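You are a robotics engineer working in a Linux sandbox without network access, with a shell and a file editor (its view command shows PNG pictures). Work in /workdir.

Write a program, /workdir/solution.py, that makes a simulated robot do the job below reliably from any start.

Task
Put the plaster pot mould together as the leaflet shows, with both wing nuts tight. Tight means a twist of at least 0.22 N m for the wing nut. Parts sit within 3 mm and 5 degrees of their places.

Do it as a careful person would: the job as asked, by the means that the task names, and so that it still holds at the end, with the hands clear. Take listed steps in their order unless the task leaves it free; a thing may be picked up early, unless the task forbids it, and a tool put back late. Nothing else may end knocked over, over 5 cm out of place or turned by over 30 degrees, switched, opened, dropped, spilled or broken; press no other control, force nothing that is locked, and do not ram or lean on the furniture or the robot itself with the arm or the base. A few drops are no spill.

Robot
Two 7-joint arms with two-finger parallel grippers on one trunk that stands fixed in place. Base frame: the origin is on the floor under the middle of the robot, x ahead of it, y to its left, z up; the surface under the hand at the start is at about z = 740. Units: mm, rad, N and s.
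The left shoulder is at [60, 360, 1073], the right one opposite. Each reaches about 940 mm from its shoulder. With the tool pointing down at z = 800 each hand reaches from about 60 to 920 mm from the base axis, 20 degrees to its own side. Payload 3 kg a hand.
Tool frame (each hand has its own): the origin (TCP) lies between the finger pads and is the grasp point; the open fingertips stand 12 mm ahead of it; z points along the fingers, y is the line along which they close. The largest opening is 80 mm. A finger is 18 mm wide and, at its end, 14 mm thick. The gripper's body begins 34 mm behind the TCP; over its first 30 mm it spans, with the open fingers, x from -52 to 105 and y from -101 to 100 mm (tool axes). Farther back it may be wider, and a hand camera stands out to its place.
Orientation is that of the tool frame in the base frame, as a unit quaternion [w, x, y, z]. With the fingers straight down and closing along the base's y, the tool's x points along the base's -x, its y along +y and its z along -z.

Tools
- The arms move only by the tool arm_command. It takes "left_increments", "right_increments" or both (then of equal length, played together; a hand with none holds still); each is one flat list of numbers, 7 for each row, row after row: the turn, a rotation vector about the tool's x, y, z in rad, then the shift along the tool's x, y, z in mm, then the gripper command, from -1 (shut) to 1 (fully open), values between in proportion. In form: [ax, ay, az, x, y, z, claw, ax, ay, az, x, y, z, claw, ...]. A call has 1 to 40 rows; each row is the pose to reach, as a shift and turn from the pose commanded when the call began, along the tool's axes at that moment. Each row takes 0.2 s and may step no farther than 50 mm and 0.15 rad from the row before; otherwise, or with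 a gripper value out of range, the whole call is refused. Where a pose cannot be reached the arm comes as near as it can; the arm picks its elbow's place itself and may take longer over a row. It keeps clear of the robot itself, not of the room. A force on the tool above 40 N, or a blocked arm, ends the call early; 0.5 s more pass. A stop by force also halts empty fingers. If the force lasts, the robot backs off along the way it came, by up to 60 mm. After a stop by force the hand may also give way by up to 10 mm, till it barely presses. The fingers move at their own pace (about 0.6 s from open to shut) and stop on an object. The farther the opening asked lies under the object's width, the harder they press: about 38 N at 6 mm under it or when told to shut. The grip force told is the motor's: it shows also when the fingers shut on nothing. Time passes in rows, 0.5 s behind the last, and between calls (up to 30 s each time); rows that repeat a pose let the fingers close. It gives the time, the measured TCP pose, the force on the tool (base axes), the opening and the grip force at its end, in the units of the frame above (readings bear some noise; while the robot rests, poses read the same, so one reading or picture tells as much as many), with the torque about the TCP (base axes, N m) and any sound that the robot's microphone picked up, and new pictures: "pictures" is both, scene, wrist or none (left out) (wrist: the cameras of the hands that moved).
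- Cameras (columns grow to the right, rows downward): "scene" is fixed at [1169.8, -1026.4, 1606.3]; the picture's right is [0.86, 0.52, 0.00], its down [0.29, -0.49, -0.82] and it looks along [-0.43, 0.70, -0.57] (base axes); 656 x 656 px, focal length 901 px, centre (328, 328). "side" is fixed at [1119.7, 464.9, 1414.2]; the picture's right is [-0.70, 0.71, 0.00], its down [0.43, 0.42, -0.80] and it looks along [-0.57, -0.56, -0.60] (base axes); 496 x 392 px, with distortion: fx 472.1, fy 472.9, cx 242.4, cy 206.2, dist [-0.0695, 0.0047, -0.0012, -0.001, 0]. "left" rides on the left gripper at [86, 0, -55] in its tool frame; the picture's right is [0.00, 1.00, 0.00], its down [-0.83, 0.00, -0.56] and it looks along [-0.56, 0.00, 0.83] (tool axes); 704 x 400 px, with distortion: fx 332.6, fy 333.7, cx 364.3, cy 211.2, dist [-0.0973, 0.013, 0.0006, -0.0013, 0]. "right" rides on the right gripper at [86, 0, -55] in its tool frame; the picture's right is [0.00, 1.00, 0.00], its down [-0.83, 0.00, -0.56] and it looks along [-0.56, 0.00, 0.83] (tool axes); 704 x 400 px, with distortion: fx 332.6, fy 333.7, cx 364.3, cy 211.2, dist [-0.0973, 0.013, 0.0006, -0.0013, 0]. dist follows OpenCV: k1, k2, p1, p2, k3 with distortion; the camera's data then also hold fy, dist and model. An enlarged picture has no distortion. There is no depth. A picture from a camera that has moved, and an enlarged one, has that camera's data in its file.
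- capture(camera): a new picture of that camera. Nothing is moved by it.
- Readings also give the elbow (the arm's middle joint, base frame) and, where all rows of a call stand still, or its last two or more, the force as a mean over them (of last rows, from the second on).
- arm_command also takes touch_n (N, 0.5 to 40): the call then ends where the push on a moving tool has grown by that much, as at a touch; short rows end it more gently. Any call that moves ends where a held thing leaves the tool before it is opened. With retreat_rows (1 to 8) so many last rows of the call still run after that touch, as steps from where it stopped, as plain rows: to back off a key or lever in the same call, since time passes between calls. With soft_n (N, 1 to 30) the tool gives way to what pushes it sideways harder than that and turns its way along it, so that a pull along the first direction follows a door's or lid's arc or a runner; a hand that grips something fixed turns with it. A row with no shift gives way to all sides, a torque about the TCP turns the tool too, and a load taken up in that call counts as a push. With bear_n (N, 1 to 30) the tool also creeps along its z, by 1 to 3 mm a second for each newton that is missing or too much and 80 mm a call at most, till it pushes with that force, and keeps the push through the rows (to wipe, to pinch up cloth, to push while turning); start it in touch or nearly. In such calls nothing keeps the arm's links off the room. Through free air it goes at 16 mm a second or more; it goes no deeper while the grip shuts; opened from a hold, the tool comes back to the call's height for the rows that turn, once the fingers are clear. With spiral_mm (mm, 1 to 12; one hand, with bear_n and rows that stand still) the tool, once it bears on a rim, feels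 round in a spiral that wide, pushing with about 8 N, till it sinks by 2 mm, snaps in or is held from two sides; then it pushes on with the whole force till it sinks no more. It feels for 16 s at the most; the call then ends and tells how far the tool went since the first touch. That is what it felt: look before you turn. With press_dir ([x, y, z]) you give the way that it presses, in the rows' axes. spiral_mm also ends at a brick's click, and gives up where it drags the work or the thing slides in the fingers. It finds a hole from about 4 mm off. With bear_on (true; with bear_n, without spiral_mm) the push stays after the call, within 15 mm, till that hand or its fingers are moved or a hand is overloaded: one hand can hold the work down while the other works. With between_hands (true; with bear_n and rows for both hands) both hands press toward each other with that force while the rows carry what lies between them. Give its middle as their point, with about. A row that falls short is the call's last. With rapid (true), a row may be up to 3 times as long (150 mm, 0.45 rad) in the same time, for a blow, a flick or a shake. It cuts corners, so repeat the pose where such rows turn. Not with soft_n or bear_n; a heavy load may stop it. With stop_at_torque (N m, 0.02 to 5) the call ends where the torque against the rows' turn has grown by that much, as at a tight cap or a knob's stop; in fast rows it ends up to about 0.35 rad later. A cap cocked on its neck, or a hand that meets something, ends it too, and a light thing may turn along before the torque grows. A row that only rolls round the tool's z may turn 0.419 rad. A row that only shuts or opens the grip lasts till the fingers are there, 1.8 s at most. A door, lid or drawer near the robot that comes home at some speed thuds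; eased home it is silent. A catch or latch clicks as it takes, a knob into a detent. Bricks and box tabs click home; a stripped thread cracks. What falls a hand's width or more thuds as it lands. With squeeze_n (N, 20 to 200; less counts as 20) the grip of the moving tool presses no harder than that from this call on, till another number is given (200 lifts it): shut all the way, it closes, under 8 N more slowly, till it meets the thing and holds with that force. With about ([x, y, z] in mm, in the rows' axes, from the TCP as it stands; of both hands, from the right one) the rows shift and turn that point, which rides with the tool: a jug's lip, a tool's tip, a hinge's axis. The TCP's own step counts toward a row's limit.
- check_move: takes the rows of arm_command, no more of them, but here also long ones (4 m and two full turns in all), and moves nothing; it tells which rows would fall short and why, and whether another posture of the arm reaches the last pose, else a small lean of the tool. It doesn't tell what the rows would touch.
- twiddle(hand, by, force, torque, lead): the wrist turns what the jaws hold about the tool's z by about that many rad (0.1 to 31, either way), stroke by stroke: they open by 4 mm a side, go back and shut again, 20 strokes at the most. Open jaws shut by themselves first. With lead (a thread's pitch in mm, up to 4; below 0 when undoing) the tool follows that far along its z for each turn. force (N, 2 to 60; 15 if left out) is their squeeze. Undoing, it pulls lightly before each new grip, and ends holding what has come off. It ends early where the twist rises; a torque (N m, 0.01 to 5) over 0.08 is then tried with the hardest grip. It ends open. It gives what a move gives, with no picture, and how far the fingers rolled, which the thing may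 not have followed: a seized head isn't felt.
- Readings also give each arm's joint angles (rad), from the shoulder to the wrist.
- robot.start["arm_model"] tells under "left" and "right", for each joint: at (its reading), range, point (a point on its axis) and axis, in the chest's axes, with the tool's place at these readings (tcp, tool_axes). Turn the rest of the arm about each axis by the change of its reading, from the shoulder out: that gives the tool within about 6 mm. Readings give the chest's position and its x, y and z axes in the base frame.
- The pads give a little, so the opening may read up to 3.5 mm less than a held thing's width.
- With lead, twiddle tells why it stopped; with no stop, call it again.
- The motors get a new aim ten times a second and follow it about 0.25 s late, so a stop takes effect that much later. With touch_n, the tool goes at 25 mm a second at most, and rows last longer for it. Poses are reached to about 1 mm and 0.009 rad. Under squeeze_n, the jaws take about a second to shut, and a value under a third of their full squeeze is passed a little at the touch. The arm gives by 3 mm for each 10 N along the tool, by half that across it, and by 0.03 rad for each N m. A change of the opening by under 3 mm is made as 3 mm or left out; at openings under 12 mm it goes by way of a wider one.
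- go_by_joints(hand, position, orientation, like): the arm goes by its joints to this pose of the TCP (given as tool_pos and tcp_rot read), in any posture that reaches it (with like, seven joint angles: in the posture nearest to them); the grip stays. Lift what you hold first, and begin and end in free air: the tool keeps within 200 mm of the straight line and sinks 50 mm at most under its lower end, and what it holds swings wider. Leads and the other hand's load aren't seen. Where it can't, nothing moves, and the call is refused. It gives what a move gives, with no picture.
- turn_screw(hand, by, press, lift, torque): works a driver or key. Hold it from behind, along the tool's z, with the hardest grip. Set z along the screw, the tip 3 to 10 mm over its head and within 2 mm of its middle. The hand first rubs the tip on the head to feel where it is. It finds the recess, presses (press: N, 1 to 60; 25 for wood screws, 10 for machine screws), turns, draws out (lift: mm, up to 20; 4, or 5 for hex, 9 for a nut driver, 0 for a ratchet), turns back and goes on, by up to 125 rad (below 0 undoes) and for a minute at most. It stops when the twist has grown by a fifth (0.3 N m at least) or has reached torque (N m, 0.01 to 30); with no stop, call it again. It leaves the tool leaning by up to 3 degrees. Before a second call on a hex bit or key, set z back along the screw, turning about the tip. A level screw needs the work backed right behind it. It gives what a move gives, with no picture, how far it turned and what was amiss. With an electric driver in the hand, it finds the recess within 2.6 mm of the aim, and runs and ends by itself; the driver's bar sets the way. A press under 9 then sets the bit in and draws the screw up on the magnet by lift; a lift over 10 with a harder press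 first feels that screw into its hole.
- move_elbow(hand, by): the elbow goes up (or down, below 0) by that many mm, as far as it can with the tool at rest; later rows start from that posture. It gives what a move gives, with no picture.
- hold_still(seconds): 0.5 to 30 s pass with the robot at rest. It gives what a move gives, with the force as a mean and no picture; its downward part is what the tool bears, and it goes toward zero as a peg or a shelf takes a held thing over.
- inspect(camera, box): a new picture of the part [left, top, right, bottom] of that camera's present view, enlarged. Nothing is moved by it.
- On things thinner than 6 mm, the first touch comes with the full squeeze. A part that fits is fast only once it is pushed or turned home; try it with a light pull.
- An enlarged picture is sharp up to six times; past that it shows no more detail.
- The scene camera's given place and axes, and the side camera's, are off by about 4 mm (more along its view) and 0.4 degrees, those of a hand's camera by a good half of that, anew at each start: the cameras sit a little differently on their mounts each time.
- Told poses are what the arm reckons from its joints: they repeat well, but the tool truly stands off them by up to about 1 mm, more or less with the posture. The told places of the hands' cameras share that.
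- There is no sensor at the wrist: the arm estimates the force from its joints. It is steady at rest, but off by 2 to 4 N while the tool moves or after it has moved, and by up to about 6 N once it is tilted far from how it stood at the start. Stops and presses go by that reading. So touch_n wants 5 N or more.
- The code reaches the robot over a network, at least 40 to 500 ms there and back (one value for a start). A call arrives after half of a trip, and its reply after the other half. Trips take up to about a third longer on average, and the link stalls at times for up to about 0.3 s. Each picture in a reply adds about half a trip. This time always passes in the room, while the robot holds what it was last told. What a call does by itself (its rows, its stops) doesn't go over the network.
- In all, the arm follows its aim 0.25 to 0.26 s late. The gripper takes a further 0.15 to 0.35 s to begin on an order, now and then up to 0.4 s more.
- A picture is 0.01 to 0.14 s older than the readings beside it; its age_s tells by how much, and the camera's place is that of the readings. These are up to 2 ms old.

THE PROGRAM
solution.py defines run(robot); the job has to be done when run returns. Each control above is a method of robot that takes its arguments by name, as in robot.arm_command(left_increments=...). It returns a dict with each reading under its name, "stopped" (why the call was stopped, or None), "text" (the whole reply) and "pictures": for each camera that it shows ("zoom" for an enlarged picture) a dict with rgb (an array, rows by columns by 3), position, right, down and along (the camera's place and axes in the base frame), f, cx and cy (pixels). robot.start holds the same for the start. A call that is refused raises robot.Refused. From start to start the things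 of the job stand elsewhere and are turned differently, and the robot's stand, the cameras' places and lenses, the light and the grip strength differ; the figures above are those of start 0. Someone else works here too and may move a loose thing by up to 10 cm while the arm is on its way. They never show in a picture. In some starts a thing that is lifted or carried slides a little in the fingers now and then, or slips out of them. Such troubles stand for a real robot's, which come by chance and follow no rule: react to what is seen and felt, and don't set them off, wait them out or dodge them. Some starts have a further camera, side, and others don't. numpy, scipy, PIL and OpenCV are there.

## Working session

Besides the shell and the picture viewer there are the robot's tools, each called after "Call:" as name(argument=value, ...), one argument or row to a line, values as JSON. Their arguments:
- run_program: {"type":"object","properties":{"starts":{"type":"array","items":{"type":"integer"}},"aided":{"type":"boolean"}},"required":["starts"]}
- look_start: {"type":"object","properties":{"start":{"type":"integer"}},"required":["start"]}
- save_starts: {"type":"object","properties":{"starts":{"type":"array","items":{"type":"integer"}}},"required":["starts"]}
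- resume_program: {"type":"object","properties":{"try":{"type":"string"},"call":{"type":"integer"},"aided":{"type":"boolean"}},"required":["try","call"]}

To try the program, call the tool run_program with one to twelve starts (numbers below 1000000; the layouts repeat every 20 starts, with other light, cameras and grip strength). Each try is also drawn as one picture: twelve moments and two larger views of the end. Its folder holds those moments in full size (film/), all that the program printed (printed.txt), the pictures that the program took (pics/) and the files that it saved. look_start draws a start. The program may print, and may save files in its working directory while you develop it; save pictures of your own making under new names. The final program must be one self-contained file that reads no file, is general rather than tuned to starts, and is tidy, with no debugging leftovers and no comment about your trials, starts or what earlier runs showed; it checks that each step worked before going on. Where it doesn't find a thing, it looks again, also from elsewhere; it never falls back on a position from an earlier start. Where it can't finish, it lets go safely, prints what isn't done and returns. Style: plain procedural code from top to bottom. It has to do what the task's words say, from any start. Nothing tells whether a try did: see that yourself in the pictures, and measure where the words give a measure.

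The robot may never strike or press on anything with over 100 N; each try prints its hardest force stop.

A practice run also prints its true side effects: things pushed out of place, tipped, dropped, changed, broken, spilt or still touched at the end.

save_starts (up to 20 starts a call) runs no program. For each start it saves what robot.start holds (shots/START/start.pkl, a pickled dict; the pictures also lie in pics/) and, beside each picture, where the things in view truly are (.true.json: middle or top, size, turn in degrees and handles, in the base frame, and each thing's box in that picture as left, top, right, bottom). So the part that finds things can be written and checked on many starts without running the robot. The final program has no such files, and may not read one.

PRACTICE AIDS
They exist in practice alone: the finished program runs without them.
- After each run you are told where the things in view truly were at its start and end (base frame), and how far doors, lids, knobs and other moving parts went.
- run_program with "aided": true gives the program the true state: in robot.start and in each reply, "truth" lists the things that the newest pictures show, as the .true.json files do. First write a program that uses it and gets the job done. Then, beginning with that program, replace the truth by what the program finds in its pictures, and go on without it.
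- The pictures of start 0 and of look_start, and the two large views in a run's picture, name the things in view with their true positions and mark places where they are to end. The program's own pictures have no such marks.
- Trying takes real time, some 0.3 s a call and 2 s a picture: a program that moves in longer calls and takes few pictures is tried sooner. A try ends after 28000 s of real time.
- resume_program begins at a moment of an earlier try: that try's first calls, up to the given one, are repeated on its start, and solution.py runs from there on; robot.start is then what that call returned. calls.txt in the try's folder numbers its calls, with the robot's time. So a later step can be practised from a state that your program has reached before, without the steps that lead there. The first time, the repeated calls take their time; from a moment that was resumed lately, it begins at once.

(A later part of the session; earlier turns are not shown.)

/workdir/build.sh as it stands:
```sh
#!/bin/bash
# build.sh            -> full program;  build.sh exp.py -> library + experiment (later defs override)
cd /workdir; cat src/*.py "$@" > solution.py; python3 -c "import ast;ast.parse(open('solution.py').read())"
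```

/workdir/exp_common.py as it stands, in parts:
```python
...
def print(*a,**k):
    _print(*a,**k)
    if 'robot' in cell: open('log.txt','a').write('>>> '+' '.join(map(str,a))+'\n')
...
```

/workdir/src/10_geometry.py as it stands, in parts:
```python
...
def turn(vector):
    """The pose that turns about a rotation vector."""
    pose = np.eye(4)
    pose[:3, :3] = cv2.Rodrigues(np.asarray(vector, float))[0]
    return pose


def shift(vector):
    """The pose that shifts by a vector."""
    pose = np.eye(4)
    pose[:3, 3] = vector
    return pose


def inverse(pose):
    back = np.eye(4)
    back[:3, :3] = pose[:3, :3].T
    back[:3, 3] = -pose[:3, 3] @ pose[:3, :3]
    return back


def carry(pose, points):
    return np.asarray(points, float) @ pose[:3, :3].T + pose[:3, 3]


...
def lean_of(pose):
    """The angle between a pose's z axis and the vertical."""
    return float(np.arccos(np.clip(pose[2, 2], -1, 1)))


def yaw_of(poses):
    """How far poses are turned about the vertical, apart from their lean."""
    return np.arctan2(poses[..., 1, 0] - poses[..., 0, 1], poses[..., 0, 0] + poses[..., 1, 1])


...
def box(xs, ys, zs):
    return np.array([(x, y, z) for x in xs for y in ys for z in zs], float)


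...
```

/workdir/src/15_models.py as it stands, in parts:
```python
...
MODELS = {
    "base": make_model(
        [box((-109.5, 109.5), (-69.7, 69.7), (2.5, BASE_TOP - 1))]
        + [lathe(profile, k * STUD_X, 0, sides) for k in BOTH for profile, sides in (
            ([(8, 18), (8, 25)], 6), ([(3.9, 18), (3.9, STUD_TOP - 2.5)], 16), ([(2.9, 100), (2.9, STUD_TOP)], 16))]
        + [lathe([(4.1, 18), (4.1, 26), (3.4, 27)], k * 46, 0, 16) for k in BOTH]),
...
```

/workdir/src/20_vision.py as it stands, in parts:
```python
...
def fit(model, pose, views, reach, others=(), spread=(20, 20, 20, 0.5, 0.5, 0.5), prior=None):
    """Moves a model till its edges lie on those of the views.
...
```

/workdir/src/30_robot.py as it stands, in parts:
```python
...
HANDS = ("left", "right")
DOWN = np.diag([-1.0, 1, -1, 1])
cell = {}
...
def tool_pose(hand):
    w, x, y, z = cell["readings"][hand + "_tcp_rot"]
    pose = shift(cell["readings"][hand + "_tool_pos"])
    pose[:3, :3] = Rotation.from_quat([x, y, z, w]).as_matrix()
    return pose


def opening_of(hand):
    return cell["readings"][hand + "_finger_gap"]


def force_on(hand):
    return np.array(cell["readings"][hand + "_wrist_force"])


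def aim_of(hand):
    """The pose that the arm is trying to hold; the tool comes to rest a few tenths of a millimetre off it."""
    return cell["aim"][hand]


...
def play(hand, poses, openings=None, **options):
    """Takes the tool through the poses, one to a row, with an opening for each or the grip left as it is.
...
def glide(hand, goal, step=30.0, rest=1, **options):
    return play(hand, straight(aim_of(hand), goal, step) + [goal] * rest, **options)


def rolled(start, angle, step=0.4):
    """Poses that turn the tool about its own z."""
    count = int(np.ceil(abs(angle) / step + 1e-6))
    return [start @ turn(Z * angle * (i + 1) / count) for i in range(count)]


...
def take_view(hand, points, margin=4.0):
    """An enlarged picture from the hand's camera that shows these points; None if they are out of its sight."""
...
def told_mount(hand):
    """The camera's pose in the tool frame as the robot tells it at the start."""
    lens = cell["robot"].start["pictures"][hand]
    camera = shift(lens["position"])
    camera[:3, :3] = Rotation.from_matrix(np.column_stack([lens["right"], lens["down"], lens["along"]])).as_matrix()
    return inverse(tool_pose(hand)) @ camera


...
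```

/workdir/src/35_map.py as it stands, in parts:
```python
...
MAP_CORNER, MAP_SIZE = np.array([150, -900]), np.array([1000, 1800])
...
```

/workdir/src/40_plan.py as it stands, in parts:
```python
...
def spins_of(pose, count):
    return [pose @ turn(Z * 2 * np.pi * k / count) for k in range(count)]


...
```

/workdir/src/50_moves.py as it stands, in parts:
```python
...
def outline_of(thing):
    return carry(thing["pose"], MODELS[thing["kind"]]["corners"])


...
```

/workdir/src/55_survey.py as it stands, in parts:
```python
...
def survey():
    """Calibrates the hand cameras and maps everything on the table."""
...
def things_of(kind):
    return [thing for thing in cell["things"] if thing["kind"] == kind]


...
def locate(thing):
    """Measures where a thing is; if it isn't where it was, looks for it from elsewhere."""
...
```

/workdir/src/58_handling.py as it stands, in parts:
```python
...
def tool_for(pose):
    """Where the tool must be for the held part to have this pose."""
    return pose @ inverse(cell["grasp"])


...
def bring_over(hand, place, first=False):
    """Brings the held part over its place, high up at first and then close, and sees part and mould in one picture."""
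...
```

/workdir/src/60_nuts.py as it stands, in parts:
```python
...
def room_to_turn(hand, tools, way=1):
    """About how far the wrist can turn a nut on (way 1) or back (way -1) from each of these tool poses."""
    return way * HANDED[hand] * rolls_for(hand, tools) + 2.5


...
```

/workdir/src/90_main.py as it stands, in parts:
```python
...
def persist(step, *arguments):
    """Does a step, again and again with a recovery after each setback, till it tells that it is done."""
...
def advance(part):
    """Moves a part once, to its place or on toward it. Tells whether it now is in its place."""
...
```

```bash
cd /workdir; ls runs | sed -n '/^025/,/^031/p' | tr '\n' ' '; for r in runs/02[6-9]_start*; do echo == $r; grep -v "stroke\|survey\|calib" $r/log.txt | sed -n '/screw_on/,$p' | sed 's/ all \[.*//' | grep "touch\|thread\|drop\|>>>\|TRUE.* pin\|TRUE.* base\|lower\|onto" | cut -c1-150 | head -16; done
```

```text
025_start12 025_start14 025_start3 025_start4 025_start6 026_start0 026_start1 026_start10 026_start12 026_start13 026_start2 026_start3 026_start6 026_start7 026_start8 027_start8 028_start8 029_start8 030_start8 031_start0 == runs/026_start0
== runs/026_start1
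103 t383 touch p [631.4 80.1 862.5] F [-1. 1.1 6.9] Tz 0.02 gap 16.9 off [ 0.21 -0.06 -0.04]
104 t388 thread nut [631.09 80.47 845.9 ] yaw -30.5 lean 1.4 p [631.7 80.4 862.1] F [4.1 3. 2.5] Tz 0.01 gap 16.6 high -0.45 s None
140 t516 touch p [629.6 -79.3 861.6] F [-0.8 -0.1 5.3] Tz 0.04 gap 16.9 off [ 0.24 -0.18 -0.14]
141 t521 thread nut [628.9 -79.15 845.93] yaw 135.4 lean 1.3 p [629.5 -79.3 861.1] F [0.7 1.9 6.1] Tz 0.04 gap 16.9 high -0.62 s None
163 t599 elbow p [630. -78.1 884.9] F [0.3 1.3 1.6] Tz 0.10 gap 56.2 drop 22.23 q [ 0.17 0.86 0.65 1.45 -0.56 1.03 -2.29]
   TRUE t754 pin-1 (628.0, -24.0, 785.0, 0) rel [-25.2   1.8  46.4]
>>> The mould is put together and both wing nuts are tight.
== runs/026_start10
>>> Trying again: the nut slipped out of the fingers.
125 t552 touch p [596.4 44. 862.5] F [-0.6 -1.8 6.9] Tz 0.20 gap 16.8 off [ 0.15 -0.23 0.32]
126 t557 thread nut [596.01 43.8 846.49] yaw -61.8 lean 0.8 p [596. 44. 861.6] F [-3.9 -0.4 6.2] Tz 0.04 gap 16.7 high -0.57 s None
   TRUE t578 base (675.0, 33.0, 794.0, 0) rel [ 0.1 -1.3 54.6]
159 t690 touch p [755.1 25. 861.3] F [2.3 1. 6.7] Tz 0.13 gap 17.2 off [ 0.73 -0.02 0.46]
160 t695 thread nut [754.03 25.64 846.97] yaw -66.2 lean 1.8 p [753.9 25.5 860.8] F [-3.4 1.3 2.4] Tz 0.06 gap 17.0 high -0.04 s None
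   TRUE t741 base (679.0, 31.0, 794.0, 0) rel [ 4.6 -3.4 54.5]
   TRUE t741 pin-1 (655.0, 35.0, 785.0, 0) rel [-19.7  -2.2  45.5]
   TRUE t741 pin+1 (703.0, 28.0, 785.0, 0) rel [28.8 -3.7 45.5]
205 t862 elbow p [599.1 43. 883.3] F [1.7 0.5 0.7] Tz 0.08 gap 56.3 drop 21.86 q [ 0.08 0.72 0.66 1.69 -0.54 0.92 -3.02]
>>> Trying again: a wing nut isn't to be seen on its stud.
>>> The mould is put together and both wing nuts are tight.
== runs/026_start12
111 t510 touch p [677.2 -80.3 861.9] F [-0.3 -0.5 -2.1] Tz 0.10 gap 17.1 off [-0.15 -0.26 0.61]
112 t515 thread nut [676.81 -79.99 846.54] yaw 106.6 lean 0.9 p [676.7 -79.6 861.1] F [-0.8 -0.9 2.3] Tz 0.15 gap 16.8 high -0.18 s None
   TRUE t555 pin-1 (655.0, 22.0, 792.0, 25) rel [-24.8   4.1  52.6]
   TRUE t582 pin+1 (663.0, -27.0, 785.0, 0) rel [24.5  0.1 45.7]
   TRUE t609 base (655.0, -1.0, 794.0, 0) rel [-3.2 -1.  54.8]
   TRUE t609 pin+1 (661.0, -24.0, 785.0, 0) rel [20.5 -1.2 45.8]
   TRUE t609 pin-1 (654.0, 25.0, 792.0, 26) rel [-28.6   4.8  52.9]
169 t743 touch p [634.7 76.4 862.3] F [-3. -2.2 4.6] Tz -0.06 gap 16.8 off [-0.24 -0.4 0.5 ]
170 t749 thread nut [635.19 76.79 846.29] yaw -59.4 lean 0.8 p [635.3 76.4 861.3] F [-0.2 -2.8 4.2] Tz 0.06 gap 16.8 high -0.51 s None
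   TRUE t798 base (653.0, 0.0, 794.0, 0) rel [ 0.  -1.4 54.8]
   TRUE t798 pin+1 (659.0, -23.0, 785.0, 0) rel [23.8 -1.2 45.7]
   TRUE t825 pin-1 (652.0, 26.0, 792.0, 27) rel [-25.2   4.4  52.7]
   TRUE t1003 base (654.0, 2.0, 794.0, 0) rel [-0.4  0.2 54.7]
   TRUE t1003 pin+1 (659.0, -21.0, 785.0, 0) rel [23.1 -0.2 45.7]
   TRUE t1003 pin-1 (653.0, 28.0, 792.0, 26) rel [-25.9   5.3  52.8]
   TRUE t1130 base (657.0, 4.0, 794.0, 0) rel [-0.7  3.4 54.6]
== runs/026_start13
114 t549 elbow p [646.8 249.9 808.7] F [0.5 1.3 1.3] Tz 0.14 gap 38.6 drop 25.62 q [ 0.84 0.7 -0.66 1.99 0.69 0.69 0.01]
122 t576 touch p [523.7 10.9 862. ] F [-1.4 0.6 1.7] Tz 0.14 gap 17.1 off [0.02 0.55 0.41]
123 t581 thread nut [523.67 10.76 846.26] yaw -44.2 lean 0.6 p [523.8 10.8 861.2] F [-1.4 2.1 4.2] Tz 0.06 gap 16.9 high -0.39 s None
   TRUE t648 base (602.0, -10.0, 794.0, 0) rel [ 1.5  0.  54.7]
   TRUE t648 pin+1 (626.0, -16.0, 785.0, 0) rel [26.3  0.3 45.8]
   TRUE t648 pin-1 (579.0, -4.0, 785.0, 0) rel [-22.2  -0.   45.7]
   TRUE t675 pin+1 (624.0, -15.0, 785.0, 0) rel [22.4  1.3 46. ]
>>> Trying again: the nut slipped out of the fingers.
170 t840 elbow p [ 469.7 499.7 1089.3] F [-0.9 0.1 1.6] Tz -0.02 gap 79.6 drop 21.27 q [ 0.54 -0.52 -0.78 2.39 -0.39 1.17 -0.01]
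>>> Stopped, because the nut is nowhere to be seen. Not done: nut, tightening.
== runs/026_start2
>>> Trying again: the fingers missed the nut.
130 t612 elbow p [ 480.7 -193.5 790.4] F [ 1.3 1.9 -2.1] Tz -0.03 gap 40.8 drop 26.37 q [-0.73 0.6 0.91 2.54 0.28 0.24 -2.08]
139 t653 elbow p [553.4 149.6 896. ] F [-0.2 -0.5 -2.2] Tz -0.05 gap 17.0 drop 26.1 q [ 0.27 0.83 0.7 1.5 -0.58 1.03 -2.79]
145 t661 touch p [554.3 152. 861.9] F [-1.2 -2.1 2.9] Tz 0.03 gap 16.7 off [ 0.1 -0.4 0.16]
146 t667 thread nut [553.78 152.18 846.21] yaw -45.8 lean 0.9 p [553.1 152.8 861.5] F [-5.8 -2.5 2.7] Tz -0.16 gap 16.7 high -0.24 s None
>>> Trying again: the fingers missed the nut.
>>> Trying again: the nut is no longer where it was.
214 t995 touch p [709.2 188.5 866.4] F [-2.6 -0.7 8.2] Tz 0.00 gap 15.6 off [ 0.03 -0.34 0.73]
215 t1001 thread nut [709.5 188.51 846.82] yaw -16.4 lean 0.3 p [709.4 188.6 865.7] F [-0.2 0. 6.3] Tz -0.17 gap 15.6 high 0.03 s None
   TRUE t1084 base (633.0, 172.0, 794.0, 0) rel [ 2.6  1.  53.9]
   TRUE t1084 pin+1 (656.0, 177.0, 785.0, 0) rel [26.2  0.7 45. ]
   TRUE t1084 pin-1 (609.0, 166.0, 785.0, 0) rel [-22.1   0.6  44.8]
277 t1230 elbow p [555.3 154.8 884.2] F [-0.5 0.9 -1.2] Tz -0.08 gap 55.8 drop 20.6 q [ 0.33 0.83 0.62 1.48 -0.53 1. -1.83]
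>>> The mould is put together and both wing nuts are tight.
== runs/026_start3
105 t402 touch p [567.6 2.2 862.4] F [-1.2 0. 5.7] Tz -0.05 gap 16.9 off [-0.28 -0.24 -0.02]
106 t407 thread nut [567.38 1.98 846.78] yaw -62.6 lean 1.4 p [567.2 2.1 862. ] F [-4.1 -1.7 3.2] Tz -0.02 gap 16.8 high -0.42 s None
>>> Trying again: the fingers missed the nut.
159 t631 elbow p [717.2 58.5 897.2] F [ 0.1 -1. 0.8] Tz -0.08 gap 16.9 drop 26.34 q [ 0.94 0.87 -0.71 1.42 0.61 1.08 1. ]
165 t640 touch p [717.1 57.2 862.7] F [-1.2 -0.5 1.6] Tz 0.00 gap 16.8 off [-0.43 -0.07 0.64]
166 t645 thread nut [717.68 58.45 846.75] yaw 146.5 lean 0.9 p [718.1 58.2 862.6] F [-0.3 2.3 3.2] Tz 0.04 gap 15.6 high 0.53 s None
   TRUE t682 pin-1 (667.0, 38.0, 785.0, 0) rel [-25.    0.4  46.2]
   TRUE t682 pin+1 (622.0, 21.0, 785.0, 0) rel [23.1  0.5 46.2]
>>> The mould is put together and both wing nuts are tight.
== runs/026_start6
99 t373 elbow p [573.3 113.6 897.5] F [-0.5 -0.8 0.3] Tz 0.10 gap 16.7 drop 20.37 q [ 0.24 0.76 0.64 1.56 -0.51 0.99 -2.61]
105 t382 touch p [571.1 113.2 862.8] F [-0.5 0.4 0.6] Tz 0.15 gap 16.7 off [-0.79 -1.07 0.99]
106 t388 thread nut [572.46 112.69 846.69] yaw 124.3 lean 1.7 p [571.6 113.3 862.3] F [-0.4 1. 1.9] Tz 0.08 gap 16.7 high 0.51 s None
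   TRUE t406 base (647.0, 134.0, 794.0, 0) rel [ 1.5 -1.8 55.1]
   TRUE t431 base (644.0, 135.0, 794.0, 0) rel [ 3.1 -2.9 55.1]
   TRUE t431 pin-1 (667.0, 140.0, 785.0, 0) rel [-20.5  -2.5  46.2]
   TRUE t431 pin+1 (620.0, 131.0, 785.0, 0) rel [27.3 -4.5 46.1]
>>> Trying again: a wing nut isn't to be seen on its stud.
   TRUE t463 pin+1 (667.0, 140.0, 785.0, 0) rel [23.7  0.9 46. ]
   TRUE t463 pin-1 (620.0, 131.0, 785.0, 0) rel [-24.1   1.4  46.1]
>>> Stopped, because the nut is nowhere to be seen. Not done: nut, nut, tightening.
== runs/026_start7
105 t382 elbow p [592.5 113.3 896.5] F [-1.9 -2.5 -0.5] Tz 0.01 gap 17.6 drop 26.49 q [ 0.19 0.84 0.7 1.48 -0.59 1.04 -2.79]
111 t391 touch p [592.9 113.1 860.9] F [-2.1 -3.3 5.4] Tz 0.15 gap 17.4 off [ 0.27 -0.2 0.66]
112 t397 thread nut [592.49 113.02 846.61] yaw 130.0 lean 0.6 p [592.6 112.9 860.1] F [-1.8 -1.9 6.1] Tz 0.09 gap 17.4 high -0.14 s None
152 t564 touch p [742.4 57.2 862.8] F [-1.8 -1.6 5. ] Tz -0.03 gap 17.1 off [0.48 0.04 0.56]
153 t570 thread nut [742.04 57.02 846.77] yaw 147.3 lean 1.9 p [742.3 57.3 862.3] F [-2.9 -0.5 2.8] Tz 0.13 gap 16.8 high 0.06 s None
   TRUE t778 pin+1 (644.0, 95.0, 785.0, 0) rel [23.9  0.  45.8]
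   TRUE t854 base (666.0, 86.0, 794.0, 0) rel [ 0.   1.3 54.9]
>>> The mould is put together and both wing nuts are tight.
== runs/026_start8
105 t412 touch p [626. 3.7 863.2] F [2. 0.9 1.5] Tz 0.02 gap 16.6 off [-0.14 0.09 0.73]
106 t418 thread nut [626.43 3.69 847.49] yaw -66.3 lean 1.4 p [625.9 4.2 863.1] F [-2.5 1.7 3.7] Tz 0.16 gap 15.5 high 0.65 s None
   TRUE t418 pin-1 (724.0, 38.0, 785.0, 0) rel [-23.9   1.5  45.4]
   TRUE t418 pin+1 (683.0, 25.0, 792.0, 23) rel [19.  -0.4 52.5]
   TRUE t451 pin-1 (726.0, 43.0, 792.0, 25) rel [-27.9  -2.7  52.6]
   TRUE t451 pin+1 (679.0, 21.0, 785.0, 0) rel [23.8  1.8 45.6]
144 t572 touch p [776.3 57.2 862.5] F [-1.2 1.6 6.4] Tz 0.00 gap 16.9 off [-0.48 0.18 0.47]
145 t577 thread nut [776.06 57.46 846.45] yaw -24.7 lean 0.5 p [776.4 57.3 861.8] F [-0.2 1.3 4.9] Tz -0.02 gap 16.6 high -0.23 s None
   TRUE t769 pin-1 (727.0, 43.0, 792.0, 27) rel [-27.8  -3.2  52.9]
210 t787 elbow p [626.4 3.7 885.6] F [ 1.3 -1. 0.2] Tz -0.13 gap 56.2 drop 33.24 q [-0.1 0.79 0.8 1.68 -0.66 0.97 -2. ]
   TRUE t844 pin+1 (679.0, 23.0, 785.0, 0) rel [24.5  0.4 45.7]
>>> The mould is put together and both wing nuts are tight.
== runs/027_start8
   TRUE t389 base (701.0, 31.0, 794.0, 0) rel [ 0.4  0.3 54.3]
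   TRUE t389 pin-1 (725.0, 40.0, 785.0, 0) rel [-25.2   0.2  45.3]
   TRUE t389 pin+1 (679.0, 23.0, 785.0, 0) rel [23.8  0.3 45.3]
105 t423 touch p [625.8 3.5 863.5] F [0.2 0.5 7.6] Tz 0.10 gap 16.6 off [-0.29 -0.27 0.49]
106 t429 thread nut [626.66 3.22 847.2 ] yaw -66.3 lean 0.5 p [626.4 3.7 863.3] F [-0.7 -0.7 5.2] Tz 0.03 gap 16.2 high 0.3 s None
147 t595 touch p [775.9 57.7 862.4] F [-1.1 1. 6.2] Tz -0.10 gap 16.9 off [0.46 0.1 0.39]
148 t600 thread nut [776.42 57.83 846.41] yaw -31.7 lean 1.3 p [776.8 57.5 861.8] F [3.8 0.3 4.7] Tz 0.02 gap 16.6 high -0.2 s None
   TRUE t610 pin-1 (723.0, 39.0, 785.0, 0) rel [-24.1  -0.6  46.1]
   TRUE t634 pin+1 (677.0, 23.0, 785.0, 0) rel [23.7 -1.4 46. ]
== runs/028_start8
== runs/029_start8
   TRUE t378 base (701.0, 31.0, 794.0, 0) rel [ 0.4  0.3 54.3]
105 t409 drop nut [625.84 3.88 851.06] yaw -159.8 lean 0.2 p [627. 4.3 867.1] F [ 1.2 0. -0.2] Tz 0.15 gap 16.6 off [-0.01 0.39 4.26]
149 t570 drop nut [775.79 57.46 850.46] yaw -114.6 lean 0.1 p [775.8 57.4 866. ] F [-0.6 0.7 2. ] Tz 0.00 gap 16.9 off [ 0.11 -0.36 3.73]
   TRUE t780 base (704.0, 21.0, 794.0, 0) rel [ 0.3 10.  54.4]
```

```bash
cd /workdir; cut -c1-190 runs/028_start8/log.txt | head -30; cat runs/028_start8/printed.txt | cut -c1-200 | head -30; ls exp_*.py; grep -n "t41[0-9]\|t40[5-9]" runs/026_start8/trace.txt | cut -c1-250
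```

```text
   TRUE t378 base (701.0, 31.0, 794.0, 0) rel [ 0.4  0.3 54.3]
   TRUE t378 foot (702.0, 31.0, 774.0, 0) rel [-0.5  0.7 34.3]
   TRUE t378 side+1 (706.0, 17.0, 808.0, 0) rel [ 0.5 15.2 68.3]
   TRUE t378 side-1 (696.0, 45.0, 808.0, 0) rel [  0.3 -14.5  68.2]
   TRUE t378 plate (701.0, 31.0, 834.0, 0) rel [ 0.4  0.3 94.3]
96 t382 close nut [ 648.26 -132.46 748.83] yaw -17.0 lean 0.2 merit 1.02 shown 0.37
97 t382 plan r w19 g[ 0. 0. 15.] pitch -0>0 roll 1.5>1.3 FINAL [626. 4. 847.] lean 0
98 t390 refit nut [ 646.91 -131.89 749.71] yaw -16.5 lean 0.2 q 0.66 by [-1.34 0.56 -0.49] all [0.66]
99 t395 gripped p [ 646.7 -131.6 764.9] F [1.1 0.4 0.7] Tz 0.14 gap 16.6 short 0.4 width 19.0
   TRUE t404 nut+1 (625.0, 3.0, 893.0, 0) rel [ 81.4   0.4 153.3]
100 t404 refit nut [625.24 3.25 881.44] yaw -160.6 lean 0.4 q 0.67 by [-0.97 -0.6 -1.07] all [0.67 0.47 0.67 0.38 0.37 0.67 0.34 0.21 0.2 0.22 0.36 0.35]
101 t404 mould base [700.82 31.68 739.52] yaw -159.8 lean 0.2 q 0.8 by [-0.41 0.12 -0.22]
   TRUE t406 nut+1 (625.0, 3.0, 867.0, 0) rel [ 80.9   0.3 127.6]
102 t406 refit nut [625.78 3.39 855.69] yaw -160.2 lean 0.8 q 0.67 by [-0.25 -0.03 -0.14] all [0.67 0.51 0.67 0.37 0.37 0.67 0.33 0.23 0.25 0.23 0.37 0.34]
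103 t406 mould base [700.97 31.17 739.49] yaw -160.0 lean 0.2 q 0.73 by [ 0.16 -0.51 -0.03]
104 t407 refit nut [626.15 3.34 850.74] yaw -160.7 lean 0.9 q 0.67 by [ 0.06 -0.01 -0.03] all [0.67 0.44 0.67 0.29 0.32 0.67 0.34 0.24 0.25 0.28 0.35 0.34]
   TRUE t409 nut+1 (626.0, 4.0, 859.0, 0) rel [ 79.6  -0.4 119.6]
105 t409 mould base [701.19 31.4 739.55] yaw -160.0 lean 0.3 q 0.7 by [0.22 0.23 0.06]
106 t409 nut nut [625.82 4.18 846.51] yaw -161.8 lean 0.5 q 0.62 n 53 high 7.18 off [-0.03 0.58] lag -0.02
107 t413 mould base [700.7 32.11 739.66] yaw -159.8 lean 0.3 q 0.71 by [-0.49 0.71 0.11]
108 t413 nut nut [626.22 4.27 845.87] yaw -18.2 lean 0.2 q 0.73 n 5 high 6.33 off [0.57 0.32] lag 0.27
109 t418 caged p [626.1 3.8 859.8] F [ 1.7 -0.4 0.8] Tz 0.13 gap 23.8 s None e [0.24 0.18]
110 t421 rolled p [626.3 4. 860.7] F [2.8 1.4 1.4] Tz 0.06 gap 23.8 s None e [0.44 0.38]
111 t421 mould base [700.8 31.69 739.4 ] yaw -159.8 lean 0.3 q 0.69 by [ 0.1 -0.42 -0.26]
112 t421 nut nut [626.4 4.19 845.3 ] yaw -5.4 lean 0.2 q 0.7 n 5 high 5.91 off [0.57 0.51] lag 0.28
113 t421 slack slack 0.77
114 t426 caged p [625.7 3.5 860.2] F [ 0.8 -0.8 2.4] Tz 0.05 gap 23.8 s None e [-0.16 -0.12]
115 t429 rolled p [625.5 4. 860.1] F [-0.6 1.2 1.7] Tz 0.07 gap 23.8 s None e [-0.36 0.38]
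116 t429 mould base [700.75 31.57 739.22] yaw -159.7 lean 0.2 q 0.7 by [-0.04 -0.13 -0.18]
117 t429 nut nut [626.25 4.17 844.81] yaw 7.4 lean 0.2 q 0.7 n 5 high 5.61 off [0.45 0.66] lag 0.28
Traceback (most recent call last):
  File "solution.py", line 1952, in run
    advance(nut); hand=nut['hand']
                       ~~~^^^^^^^^
KeyError: 'hand'
exp_common.py
exp_grip.py
exp_pop.py
exp_t.py
148:228 t406.2 arm_command right n4  p[625.3   3.1 872.3] q[ 0.14  0.67  0.49  1.72 -0.41  0.83 -2.68] F[ 1.5 -0.1  2.3] T[0.09 0.37 0.13] gap16.9  
149:229 t407.2 arm_command right n2  p[626.2   3.3 871.1] q[ 0.14  0.68  0.49  1.72 -0.41  0.83 -2.67] F[1.6 0.4 0. ] T[0.11 0.29 0.1 ] gap16.9  
150:231 t408.5 arm_command right n2  p[626.5   3.6 867.5] q[ 0.15  0.69  0.48  1.71 -0.41  0.84 -2.68] F[1.1 0.7 1.5] T[-0.03  0.34  0.07] gap16.9  
151:232 t409.4 arm_command right n2  p[626.4   3.5 867.4] q[ 0.14  0.68  0.49  1.72 -0.42  0.82 -2.69] F[ 1.7 -1.   1. ] T[0.22 0.35 0.1 ] gap16.9  
152:233 t410.9 arm_command right n4 {'touch_n': 7.0} p[626.    3.7 863.2] q[ 0.15  0.69  0.48  1.72 -0.42  0.82 -2.68] F[0.4 0.1 2.7] T[-0.03  0.2   0.09] gap16.6 stopped in row 4 (right hand): the force on the tool changed by as much as was asked; t
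153:234 t412.2 arm_command right n3 {'touch_n': 7.0} p[626.    3.7 863.2] q[ 0.15  0.69  0.48  1.72 -0.42  0.82 -2.68] F[2.  0.9 1.5] T[-0.08  0.37  0.02] gap16.6 stopped in row 3 (right hand): the force on the tool changed by as much as was asked; t
154:235 t417.6 arm_command right n24 {'bear_n': 4} p[625.9   4.2 863.1] q[ 0.86  0.65 -0.33  1.73  0.27  0.79  1.55] F[-2.5  1.7  3.7] T[0.02 0.23 0.16] gap15.5  
155:237 t419.8 arm_command right n2  p[625.9   4.2 863.1] q[ 0.86  0.65 -0.33  1.73  0.27  0.79  1.56] F[0.2 0.6 1. ] T[0.03 0.2  0.16] gap55.4  
```

```bash
cd /workdir; cat src/50_moves.py; cat src/40_plan.py
```

```text
# ---------------------------------------------------------------- moving and looking

PARKED = {hand: shift([470, HANDED[hand] * 500, 1090]) @ DOWN for hand in HANDS}
SEEN = 0.3
LOOSE, STANDING = (5, 5, 3, 0.15, 0.15, 0.15), (8, 8, 0.7, 0.003, 0.003, 0.1)


def make_way(hand):
    """Parks the other hand, if that is the one at work."""
    if cell["busy"] not in (hand, None):
        travel(cell["busy"], PARKED[cell["busy"]], 80)
        cell["busy"] = None


def raise_elbow(hand):
    """Brings the elbow back up if the arm has let it swing out."""
    drop = postures_for(hand, tool_pose(hand)[None])["elbow"][0, 2] - cell["readings"][hand + "_elbow"][2]
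    if drop > 20:
        note("elbow", hand=hand, drop=drop, q=np.array(cell["readings"][hand + "_joint angles"]))
        call("move_elbow", hand=hand, by=float(drop))
        cell["aim"][hand] = tool_pose(hand)
        note("raised", hand=hand, q=np.array(cell["readings"][hand + "_joint angles"]), s=cell["readings"]["stopped"])


def travel(hand, goal, opening=None):
    """Takes a hand and its load to a pose, over everything on the table; the fingers open only once they are clear."""
    make_way(hand)
    cell["busy"] = hand
    raise_elbow(hand)
    before = cell["opening"][hand]
    opening = before if opening is None else opening
    load = carry(cell["grasp"], MODELS[cell["load"]["kind"]]["skin"]) if cell["load"] else None
    rise, onward = route(hand, aim_of(hand), goal, max(opening, opening_of(hand)), load, height_maps(cell["load"]))
    stopped = play(hand, rise + onward, [before] * len(rise) + [opening] * len(onward))
    if stopped:
        cell["headroom"] = min(cell["headroom"] + 12, 40)
    if stopped or np.linalg.norm(tool_pose(hand)[:3, 3] - goal[:3, 3]) > 8:
        note("travel", hand=hand, goal=goal[:3, 3], stopped=stopped, q=np.array(cell["readings"][hand + "_joint angles"]))
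        raise Setback(f"the {hand} hand didn't get where it was sent")
    raise_elbow(hand)


def viewpoints(point, distance, without=None, pitches=(-0.1, 0.2, 0.5)):
    """The hand best placed to look at a point, and two poses from which its camera sees it from different sides."""
    maps, all_maps = height_maps(without), height_maps()
    turns = np.array([turn(Z * yaw) @ DOWN @ turn(Y * pitch) for yaw in np.arange(12) * np.pi / 6 for pitch in pitches])
    pairs = []
    for hand in HANDS:
        cameras = turns @ cell["mount"][hand]
        sights = cameras[:, :3, 2]
        tools = turns.copy()
        tools[:, :3, 3] = point - cameras[:, :3, 3] - sights * distance
        lifts = lifts_for(hand, tools, 80, None, all_maps)
        tools[:, 2, 3] += lifts
        rays = point - sights[:, None] * np.linspace(30, distance, 60)[:, None]
        costs = effort_of(hand, tools) + lifts / 8 + 6 * (gaps_under(rays, maps, (4,))[0] < 0) + (hand != cell["busy"])
        apart = np.arccos(np.clip(sights @ sights.T, -1, 1))
        rolls = rolls_for(hand, tools)
        both = costs[:, None] + costs + 12 * (0.75 - apart).clip(0) + 0.5 * np.abs(rolls[:, None] - rolls)
        first, second = np.unravel_index(both.argmin(), both.shape)
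        pairs.append((both.min(), hand, [tools[first], tools[second]]))
    cost, hand, tools = min(pairs, key=lambda pair: pair[0])
    return hand, tools if np.isfinite(cost) else []


def middle_of(thing):
    return carry(thing["pose"], MODELS[thing["kind"]]["centre"])


def outline_of(thing):
    return carry(thing["pose"], MODELS[thing["kind"]]["corners"])


def neighbours_of(thing, things=None):
    """The models and poses of the things that may hide parts of this one."""
    return [(MODELS[other["kind"]], shift(-3 * Z * ("board" in other["kind"])) @ other["pose"])
            for other in (cell["things"] if things is None else things)
            if other is not thing and np.linalg.norm(middle_of(other) - middle_of(thing))
            < MODELS[other["kind"]]["radius"] + MODELS[thing["kind"]]["radius"] + 50]


def views_of(thing):
    """Two close views of a thing from different sides."""
    hand, tools = viewpoints(middle_of(thing), 150 + 1.3 * MODELS[thing["kind"]]["radius"], thing)
    views = []
    for tool in tools:
        travel(hand, tool, 80)
        views.append(take_view(hand, outline_of(thing), margin=14))
    return [view for view in views if view]


def put_at(thing, pose):
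    """Notes a thing's pose; if it belongs to the mould, the rest of the mould goes with it."""
    thing["pose"] = pose
    if "place" in thing:
        for member in cell["things"]:
            if "place" in member:
                member["pose"] = pose @ inverse(thing["place"]) @ member["place"]


def refit(thing, views, reach, spread, guesses=()):
    """Fits a thing to the views, from where it is thought to be and from the guesses. Tells whether they show it."""
    views = [view for view in views if view]
    fits = [fit(MODELS[thing["kind"]], pose, views, reach, neighbours_of(thing), spread)
            for pose in (thing["pose"], *guesses)]
    pose, quality = max(fits, key=lambda result: result[1] + 0.03 * (result is fits[0]))
    before = thing["pose"]
    if quality > SEEN:
        put_at(thing, pose)
    note("refit", thing, views, q=quality, by=pose[:3, 3] - before[:3, 3], all=np.array([f[1] for f in fits]))
    return quality > SEEN


def refit_mould(views, reach=3.5, moves=()):
    """Fits the base and what sits on it to the views, also as if it had made these moves. Tells whether they show it."""
    base, views = cell["base"], [view for view in views if view]
    members = [thing for thing in cell["things"] if "place" in thing and thing["kind"] not in ("pin", "nut")]
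    stage = tuple(thing["place"].tobytes() for thing in members)
    if stage not in cell["moulds"]:
        cell["moulds"][stage] = joined([(MODELS[thing["kind"]], thing["place"]) for thing in members])
    others = neighbours_of(base, [thing for thing in cell["things"] if not any(thing is member for member in members)])
    level = shift([*base["pose"][:2, 3], TABLE]) @ turn(Z * yaw_of(base["pose"]))
    fits = [fit(cell["moulds"][stage], move @ level, views, reach, others, (1.5, 1.5, 0.7, 0.003, 0.003, 0.012))
            for move in (np.eye(4), *moves)]
    pose, quality = max(fits, key=lambda result: result[1] + 0.03 * (result is fits[0]))
    note("mould", dict(base, pose=pose, model=cell["moulds"][stage], others=others), views, q=quality, by=pose[:3, 3] - base["pose"][:3, 3])
    if quality > SEEN:
        put_at(base, pose)
    return quality > SEEN


# ---------------------------------------------------------------- planning grips

FINGER_TIP, WING_SPAN = 12.3, 42.6

# Where the fingers may hold each kind: the point between them, the line along which they close, the width there,
# how far the fingertips may reach past the point, and what speaks against the place.
HOLDS = {
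    "foot": [((x, 0, 13), Y, 58, (4, 8), (x / 45) ** 2) for x in range(-45, 46, 15)]
            + [((k * 28, y, 11), Z, 22, (4, 8), 0.5) for k in BOTH for y in (-14, 0, 14)],
    "pin": [((0, 0, 21), Y, 12, (-1, 0, 3, 6), 0)],
    "side": [((0, 14.5, 34), Y, 29, (4, 8), 0)]
            + [((k * CAVITY_X, 21.75, 36), Y, 14.5, (4,), 1.5) for k in BOTH]
            + [((k * 49, 14.5, z), Y, 29, (4, 8), 2.0) for k in BOTH for z in (20, 32)]
            + [((k * 30, y, 23), Z, 46, (4, 8), 0.5) for k in BOTH for y in (12, 21)],
    "plate": [((x, 0, 6), Y, 58, (1, 3.8), (x / 25) ** 2) for x in range(-30, 31, 15)],
    "nut": [((0, 0, 5.5), Y, 19, (3.2,), 0), ((0, 0, 12.5), X, WING_SPAN, (1.5, 3.5, 5.5), 0.5),
            ((0, 0, 7.5), Z, 15, (-2, 1, 4), 3.0)],
}

# The turns from upright in which a part may be stood on the table between two grips,
# and the leans from which it rocks back upright when it is let go.
STANDS = {"foot": [0 * X, Y * QUARTER], "pin": [0 * X, Y * QUARTER], "side": [0 * X, Y * QUARTER, -Y * QUARTER],
          "plate": [0 * X], "nut": [0 * X, X * 1.69]}
ROCKS = {"nut": [X * 0.3, Y * 0.3, X * 0.55, Y * 0.55]}
GOAL, START = -1, -2


def gap_between(model, points):
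    near = points[((points > model["low"] - 3) & (points < model["high"] + 3)).all(1)]
    return distance_to(model, near).min(initial=3.0)


def grips_on(kind):
    """All tool poses, in a part's own frame, that hold it with the pads alone; with their widths and costs."""
    if kind not in cell["grips"]:
        model, grips = MODELS[kind], []
        for point, closing, width, bites, cost in HOLDS[kind]:
            for angle in np.arange(48) * np.pi / 24:
                along = turn(closing * angle)[:3, :3] @ (X if closing[2] else -Z)
                for way, bite in ((way, bite) for way in BOTH for bite in bites):
                    tool = shift(point - (FINGER_TIP - bite) * along)
                    tool[:3, :3] = np.column_stack([np.cross(way * closing, along), way * closing, along])
                    fingers = np.vstack([finger_points(tool[None], width + gap)[0] for gap in (1, 9)])
                    if gap_between(model, fingers) > 0 and gap_between(model, carry(tool, HAND["skin"])) > 2.9:
                        grips.append((tool, width, cost + 0.2 * (max(bites) - bite)))
        cell["grips"][kind] = [np.array(column) for column in zip(*grips)]
    return cell["grips"][kind]


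def spins_of(pose, count):
    return [pose @ turn(Z * 2 * np.pi * k / count) for k in range(count)]


def likenesses(kind, pose):
    """The poses in which a part can't be told from one in this pose."""
    if kind == "pin":
        level = np.arctan2(pose[2, 1], pose[2, 0])
        return spins_of(pose @ turn(Z * level), 24 if lean_of(pose) < 0.5 else 2)
    return spins_of(pose, 1 if kind == "side" else 2)


def standing(kind, turned, place, yaw):
    """The pose of a part that is turned from upright and stands with its middle over a place."""
    pose = turn(Z * yaw) @ turn(turned) @ shift(-MODELS[kind]["centre"])
    return shift(place - Z * carry(pose, MODELS[kind]["corners"])[:, 2].min()) @ pose


def levelled(kind, pose):
    """The nearest pose with the same middle in which a part could rest on level ground."""
    rests = [turn(rest) for rest in RESTS.get(kind, [0 * X])]
    turns = [turn_onto(like[:3, :3] @ rest[2, :3], Z) for like in likenesses(kind, pose) for rest in rests]
    return turn_about(carry(pose, MODELS[kind]["centre"]), min(turns, key=np.linalg.norm)) @ pose


def free_places(thing, maps):
    """Level places on the table or a board with room for a part and the hand round it, well spread out."""
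    kernel = np.ones((2 * int(MODELS[thing["kind"]]["radius"]) + 25,) * 2, np.uint8)
    highest, lowest = cv2.dilate(maps[0], kernel), cv2.erode(maps[0], kernel)
    room = ndimage.distance_transform_edt(maps[0] < TABLE + BOARD_TOP + 5)
    spots = np.mgrid[450:801:10, -420:421:10].reshape(2, -1).T
    cells = cells_under(spots)
    level = (highest[cells] - lowest[cells] < 1.5) & (highest[cells] < TABLE + BOARD_TOP + 3)
    worth = room[cells].clip(0, 110) - 0.25 * np.linalg.norm(spots - (middle_of(thing)[:2] + [600, 0]) / 2, axis=1)
    places = []
    for spot in np.column_stack([spots, maps[0][cells]])[level][np.argsort(-worth[level])]:
        if len(places) < 8 and all(np.linalg.norm(spot - place) > 90 for place in places):
            places.append(spot)
    return places


def stations_of(thing, goals, maps):
    """The poses in which a part may be taken up, let go on its way, and left for good.

    Each comes with what speaks against it, and with START, GOAL or the number of the pose that the part settles in.
    """
    kind = thing["kind"]
    stations = [(start, 12 * angle_between(pose, start), START)
                for pose in likenesses(kind, thing["pose"]) for start in (pose, levelled(kind, pose))]
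    for place in free_places(thing, maps):
        for yaw in np.arange(12) * np.pi / 6:
            upright = len(stations)
            for k, turned in enumerate(STANDS[kind] + ROCKS.get(kind, [])):
                stations.append((standing(kind, turned, place, yaw), 3.5 + 0.7 * k, upright + k * (k < len(STANDS[kind]))))
    return [np.array(column) for column in zip(*stations, *((goal, 0, GOAL) for goal in goals))]


def cheapest_way(costs, settled):
    """Up to three moves, each as hand, station, next station and grip, that take a part to a goal at least cost."""
    onward, stages, way = np.full(len(settled), np.inf), [], []
    for _ in range(3):
        leaving = costs + np.select([settled == START, settled == GOAL], [np.inf, 0], onward[settled])[:, None]
        taking = costs + leaving.min(1, keepdims=True)
        onward = taking.min((0, 2))
        stages.append((taking, leaving))
    station = np.where(settled == START, onward, np.inf).argmin()
    while station != GOAL and np.isfinite(onward[station]):
        taking, leaving = stages.pop()
        side, grip = np.unravel_index(taking[:, station].argmin(), taking[:, station].shape)
        way.append((side, station, leaving[side, :, grip].argmin(), grip))
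        station = settled[way[-1][2]]
    return way


def sight_blocked(hand, tools, point, maps):
    """For each tool pose whether something stands between the hand's camera and a point."""
    rays = np.linspace((tools @ cell["mount"][hand])[:, :3, 3], point, 50, axis=1)[:, :40]
    return gaps_under(rays, maps, (4,))[0] < 0


def plan_move(thing, goals):
    """The best move that takes a part to one of its goals, or on toward them; None if there is none."""
    maps = height_maps(without=thing)
    grips, widths, grip_costs = grips_on(thing["kind"])
    poses, drawbacks, settled = stations_of(thing, goals, maps)
    tools = poses[:, None] @ grips
    costs = np.array([effort_of(hand, tools.reshape(-1, 4, 4)).reshape(len(poses), -1) + 0.4 * (hand != cell["busy"])
                      for hand in HANDS]) + drawbacks[:, None] + grip_costs / 2
    if thing["kind"] == "nut":
        costs[:, -len(goals):, (grips[:, 2, 2] > -0.999) | (widths > 20)] = np.inf
    checked = set()
    while way := cheapest_way(costs, settled):
        unchecked = {(move[0], station) for move in way for station in move[1:3]} - checked
        checked |= unchecked
        for side, station in unchecked:
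            some = np.flatnonzero(np.isfinite(costs[side, station]))
            costs[side, station, some] += crowding_of(HANDS[side], tools[station, some], widths[some], maps)
            if thing["kind"] == "pin":
                costs[side, station, some] += 2 * sight_blocked(HANDS[side], tools[station, some], poses[station, :3, 3] + 15 * Z, maps)
        if not unchecked:
            side, start, end, grip = way[0]
            if not within_reach(HANDS[side], tools[[start], grip]):
                costs[side, start, grip] = np.inf
            elif not within_reach(HANDS[side], tools[[start, end], grip]):
                costs[side, end, grip] = np.inf
            else:
                return {"hand": HANDS[side], "start": poses[start], "end": poses[end], "grip": grips[grip],
                        "width": widths[grip], "final": len(way) == 1}
    return None
```

```bash
cd /workdir; cat > exp_n.py <<'E'


def xbegin(robot):
    cell.update(robot=robot, readings=dict(robot.start), opening={hand: 80 for hand in HANDS}, busy="right", load=None,
                things=[], grips={}, moulds={}, tint={}, clutter=np.full(MAP_SIZE, 1015, np.float32), headroom=16)
    cell.update(mount={hand: told_mount(hand) for hand in HANDS}, aim={hand: tool_pose(hand) for hand in HANDS})
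    survey(); locate(cell['base'])
def xwatch(truth): cell['truth']=truth
def xpeek(hand,place,msg):
    nut=cell['load']
    around = carry(cell["base"]["pose"] @ place, box((-25, 25), (-25, 25), (-8, 0)))
    view = take_view(hand, np.vstack([outline_of(nut), around]), margin=10)
    tool=tool_pose(hand)
    fits=[fit(MODELS['nut'],nut['pose']@turn(Z*k*.45),[view],3,(),(2,2,2,.05,.05,.05)) for k in (0,-1,1)]
    pose,q=max(fits,key=lambda r:r[1]); rel=inverse(tool)@pose; nut['pose']=pose; cell['grasp']=rel
    tr=[t for t in cell['truth'] if t['name'] in('mould base',)]
    print(msg,'tool',(tool[:3,3]-cell['goal'][:3,3]).round(2),'F',force_on(hand),'Tz',cell['readings'][hand+'_wrist_torque'][2],'gap',opening_of(hand),'inhand',rel[:3,3],'yaw %.1f lean %.1f q %.2f'%(np.degrees(yaw_of(pose)-yaw_of(tool@DOWN)),np.degrees(lean_of(pose)),q),'z %.2f'%pose[2,3],[(t['centre'],t['tilt']) for t in tr],{k:v for k,v in cell['readings'].items() if 'sound' in k or 'heard' in k})
def start_thread(hand, place):
    nut, spins = cell["load"], spins_of(place, 24)
    place = spins[np.abs(room_to_turn(hand, [tool_for(cell["base"]["pose"] @ spin) for spin in spins]) - 3.5).argmin()]
    bring_over(hand, place, first=True)
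    for _ in range(2):
        bring_over(hand, place)
    cell['trial']=cell.get('trial',-1)+1
    goal=cell['goal']=tool_for(cell['base']['pose']@place)
    goal=goal@shift(X*(0,2)[cell['trial']%2])
    for dz in (4.5,3.5,3,2.5,2,1.5,1,.5,0,-.5,-1.5,0,1,2,3,4,6):
        s=glide(hand,shift(Z*dz)@goal,step=1,rest=3); xpeek(hand,place,'dz %.1f'%dz)
    glide(hand,shift(Z*2)@goal,step=1,rest=3)
    for k in range(3):
        play(hand,rolled(aim_of(hand),-.5,.1)+[aim_of(hand)@turn(-Z*.5)]*3); xpeek(hand,place,'undo')
    for dz in (2,4,8):
        glide(hand,shift(Z*dz)@aim_of(hand),step=1,rest=3); xpeek(hand,place,'lift %.1f'%dz)
    if cell['trial']%2==0: return start_thread(hand,place)
    cell['load']=None; nut['place']=place; nut['hand']=hand
def run(robot):
    xbegin(robot)
    advance(things_of('nut')[0])
E
./build.sh exp_common.py exp_n.py
```

```text
(no output)
```

Call:
run_program(
  starts=[21],
  aided=true,
)

```text
start 21: the program ran to its end; ended at 125 s after 57 calls; force stops 0; side effects: none; picture: runs/040_start21/film.png
truly, at the start (base frame, mm): mould base middle [630.0, 0.0, 794.0], turned 89.0 degrees; plaster foot piece middle [594.0, -240.0, 763.0], turned 89.0 degrees; drain pin middle [637.0, -361.0, 755.0], turned -99.0 degrees; plaster side piece middle [488.0, -269.0, 775.0], turned -100.0 degrees; drain pin middle [714.0, -332.0, 755.0], turned 25.0 degrees; plaster side piece middle [611.0, 288.0, 775.0], turned 98.0 degrees; pouring plate middle [531.0, 277.0, 767.0], turned 98.0 degrees; wing nut middle [674.0, 215.0, 760.0], turned -156.0 degrees; wing nut middle [667.0, 275.0, 760.0], turned -109.0 degrees; ware board middle [589.0, -240.0, 752.0], turned 89.0 degrees; leaflet middle [316.0, -41.0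, 873.0], turned 91.0 degrees; ware board middle [606.0, 288.0, 750.0], turned 98.0 degrees
truly, at the end (base frame, mm): mould base middle [630.0, 0.0, 794.0], turned 89.0 degrees; plaster foot piece middle [594.0, -240.0, 763.0], turned 89.0 degrees; drain pin middle [637.0, -361.0, 755.0], turned -99.0 degrees; plaster side piece middle [488.0, -269.0, 775.0], turned -100.0 degrees; drain pin middle [714.0, -332.0, 755.0], turned 25.0 degrees; plaster side piece middle [611.0, 288.0, 775.0], turned 98.0 degrees; pouring plate middle [531.0, 277.0, 767.0], turned 98.0 degrees; wing nut middle [760.0, 370.0, 751.0], turned 150.0 degrees; wing nut middle [667.0, 275.0, 760.0], turned -109.0 degrees; ware board middle [606.0, 288.0, 750.0], turned 98.0 degrees; tea towel middle [617.0, 554.0, 758.0], its own corners [[624.0, 540.0, 741.0], [670.0, 646.0, 745.0], [662.0, 639.0, 754.0], [509.0, 478.0, 741.0]], 30% lying open; pink mailer left inner wall middle [841.0, 743.0, 741.0], turned to 0.0 degrees (shut 90.0, open 0.0); pink mailer left wall top middle [841.0, 778.0, 741.0], turned to 0.0 degrees (shut 90.0, open 0.0); ware board middle [589.0, -240.0, 752.0], turned 89.0 degrees
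truly, parts that move: pink mailer left inner wall turns from 90 (shut) to 0 (open) degrees: 0 at the start, 0 to 0 on the way, 0 at the end; pink mailer left wall top turns from 90 (shut) to 0 (open) degrees: 0 at the start, 0 to 0 on the way, 0 at the end
```

```bash
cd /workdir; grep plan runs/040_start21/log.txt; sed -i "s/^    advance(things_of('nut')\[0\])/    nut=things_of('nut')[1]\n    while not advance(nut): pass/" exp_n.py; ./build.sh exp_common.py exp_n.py
```

```text
17 t101 plan l w43 g[ 0. 1. 19.] pitch 7>8 roll -0.1>-1.3 stop [760. 370. 740.] lean 0
```

Call:
run_program(
  starts=[21],
  aided=true,
)

```text
start 21: the program crashed; ended at 117 s after 50 calls; force stops 0; side effects: none; picture: runs/041_start21/film.png
truly, at the start (base frame, mm): mould base middle [630.0, 0.0, 794.0], turned 89.0 degrees; plaster foot piece middle [594.0, -240.0, 763.0], turned 89.0 degrees; drain pin middle [637.0, -361.0, 755.0], turned -99.0 degrees; plaster side piece middle [488.0, -269.0, 775.0], turned -100.0 degrees; drain pin middle [714.0, -332.0, 755.0], turned 25.0 degrees; plaster side piece middle [611.0, 288.0, 775.0], turned 98.0 degrees; pouring plate middle [531.0, 277.0, 767.0], turned 98.0 degrees; wing nut middle [674.0, 215.0, 760.0], turned -156.0 degrees; wing nut middle [667.0, 275.0, 760.0], turned -109.0 degrees; ware board middle [589.0, -240.0, 752.0], turned 89.0 degrees; leaflet middle [316.0, -41.0, 873.0], turned 91.0 degrees; ware board middle [606.0, 288.0, 750.0], turned 98.0 degrees
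truly, at the end (base frame, mm): mould base middle [630.0, 0.0, 794.0], turned 89.0 degrees; plaster foot piece middle [594.0, -240.0, 763.0], turned 89.0 degrees; drain pin middle [637.0, -361.0, 755.0], turned -99.0 degrees; plaster side piece middle [488.0, -269.0, 775.0], turned -100.0 degrees; drain pin middle [714.0, -332.0, 755.0], turned 25.0 degrees; plaster side piece middle [611.0, 288.0, 775.0], turned 98.0 degrees; pouring plate middle [531.0, 277.0, 767.0], turned 98.0 degrees; wing nut middle [674.0, 215.0, 760.0], turned -156.0 degrees; wing nut middle [736.0, 341.0, 751.0], turned 158.0 degrees; ware board middle [606.0, 288.0, 750.0], turned 98.0 degrees; tea towel middle [617.0, 554.0, 758.0], its own corners [[624.0, 540.0, 741.0], [670.0, 646.0, 745.0], [662.0, 639.0, 754.0], [509.0, 478.0, 741.0]], 30% lying open; pink mailer left inner wall middle [841.0, 743.0, 741.0], turned to 0.0 degrees (shut 90.0, open 0.0); ware board middle [589.0, -240.0, 752.0], turned 89.0 degrees
truly, parts that move: pink mailer left inner wall turns from 90 (shut) to 0 (open) degrees: 0 at the start, 0 to 0 on the way, 0 at the end
Traceback (most recent call last):
  File "solution.py", line 2066, in run
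    while not advance(nut): pass
              ~~~~~~~^^^^^
  File "solution.py", line 1788, in advance
    set_down(hand, move["end"])
    ~~~~~~~~^^^^^^^^^^^^^^^^^^^
  File "solution.py", line 1455, in set_down
    travel(hand, tool_for(shift(Z * 25) @ pose))
    ~~~~~~^^^^^^^^^^^^^^^^^^^^^^^^^^^^^^^^^^^^^^
  File "solution.py", line 1155, in travel
    stopped = play(hand, rise + onward, [before] * len(rise) + [opening] * len(onward))
  File "solution.py", line 502, in play
    follow_load(hand)
    ~~~~~~~~~~~^^^^^^
  File "solution.py", line 487, in follow_load
    raise Setback(f"the {load['kind']} slipped out of the fingers")
<run_path>.Setback: the nut slipped out of the fingers
```

```bash
cd /workdir; python3 - <<'E'
s=open('exp_n.py').read()
s=s[:s.index("    nut=things_of('nut')[1]")]+"    nut=min(things_of('nut'),key=lambda n:n['pose'][1,3])\n    persist(advance,nut)\n"
open('exp_n.py','w').write(s)
E
./build.sh exp_common.py exp_n.py
```

```text
(no output)
```

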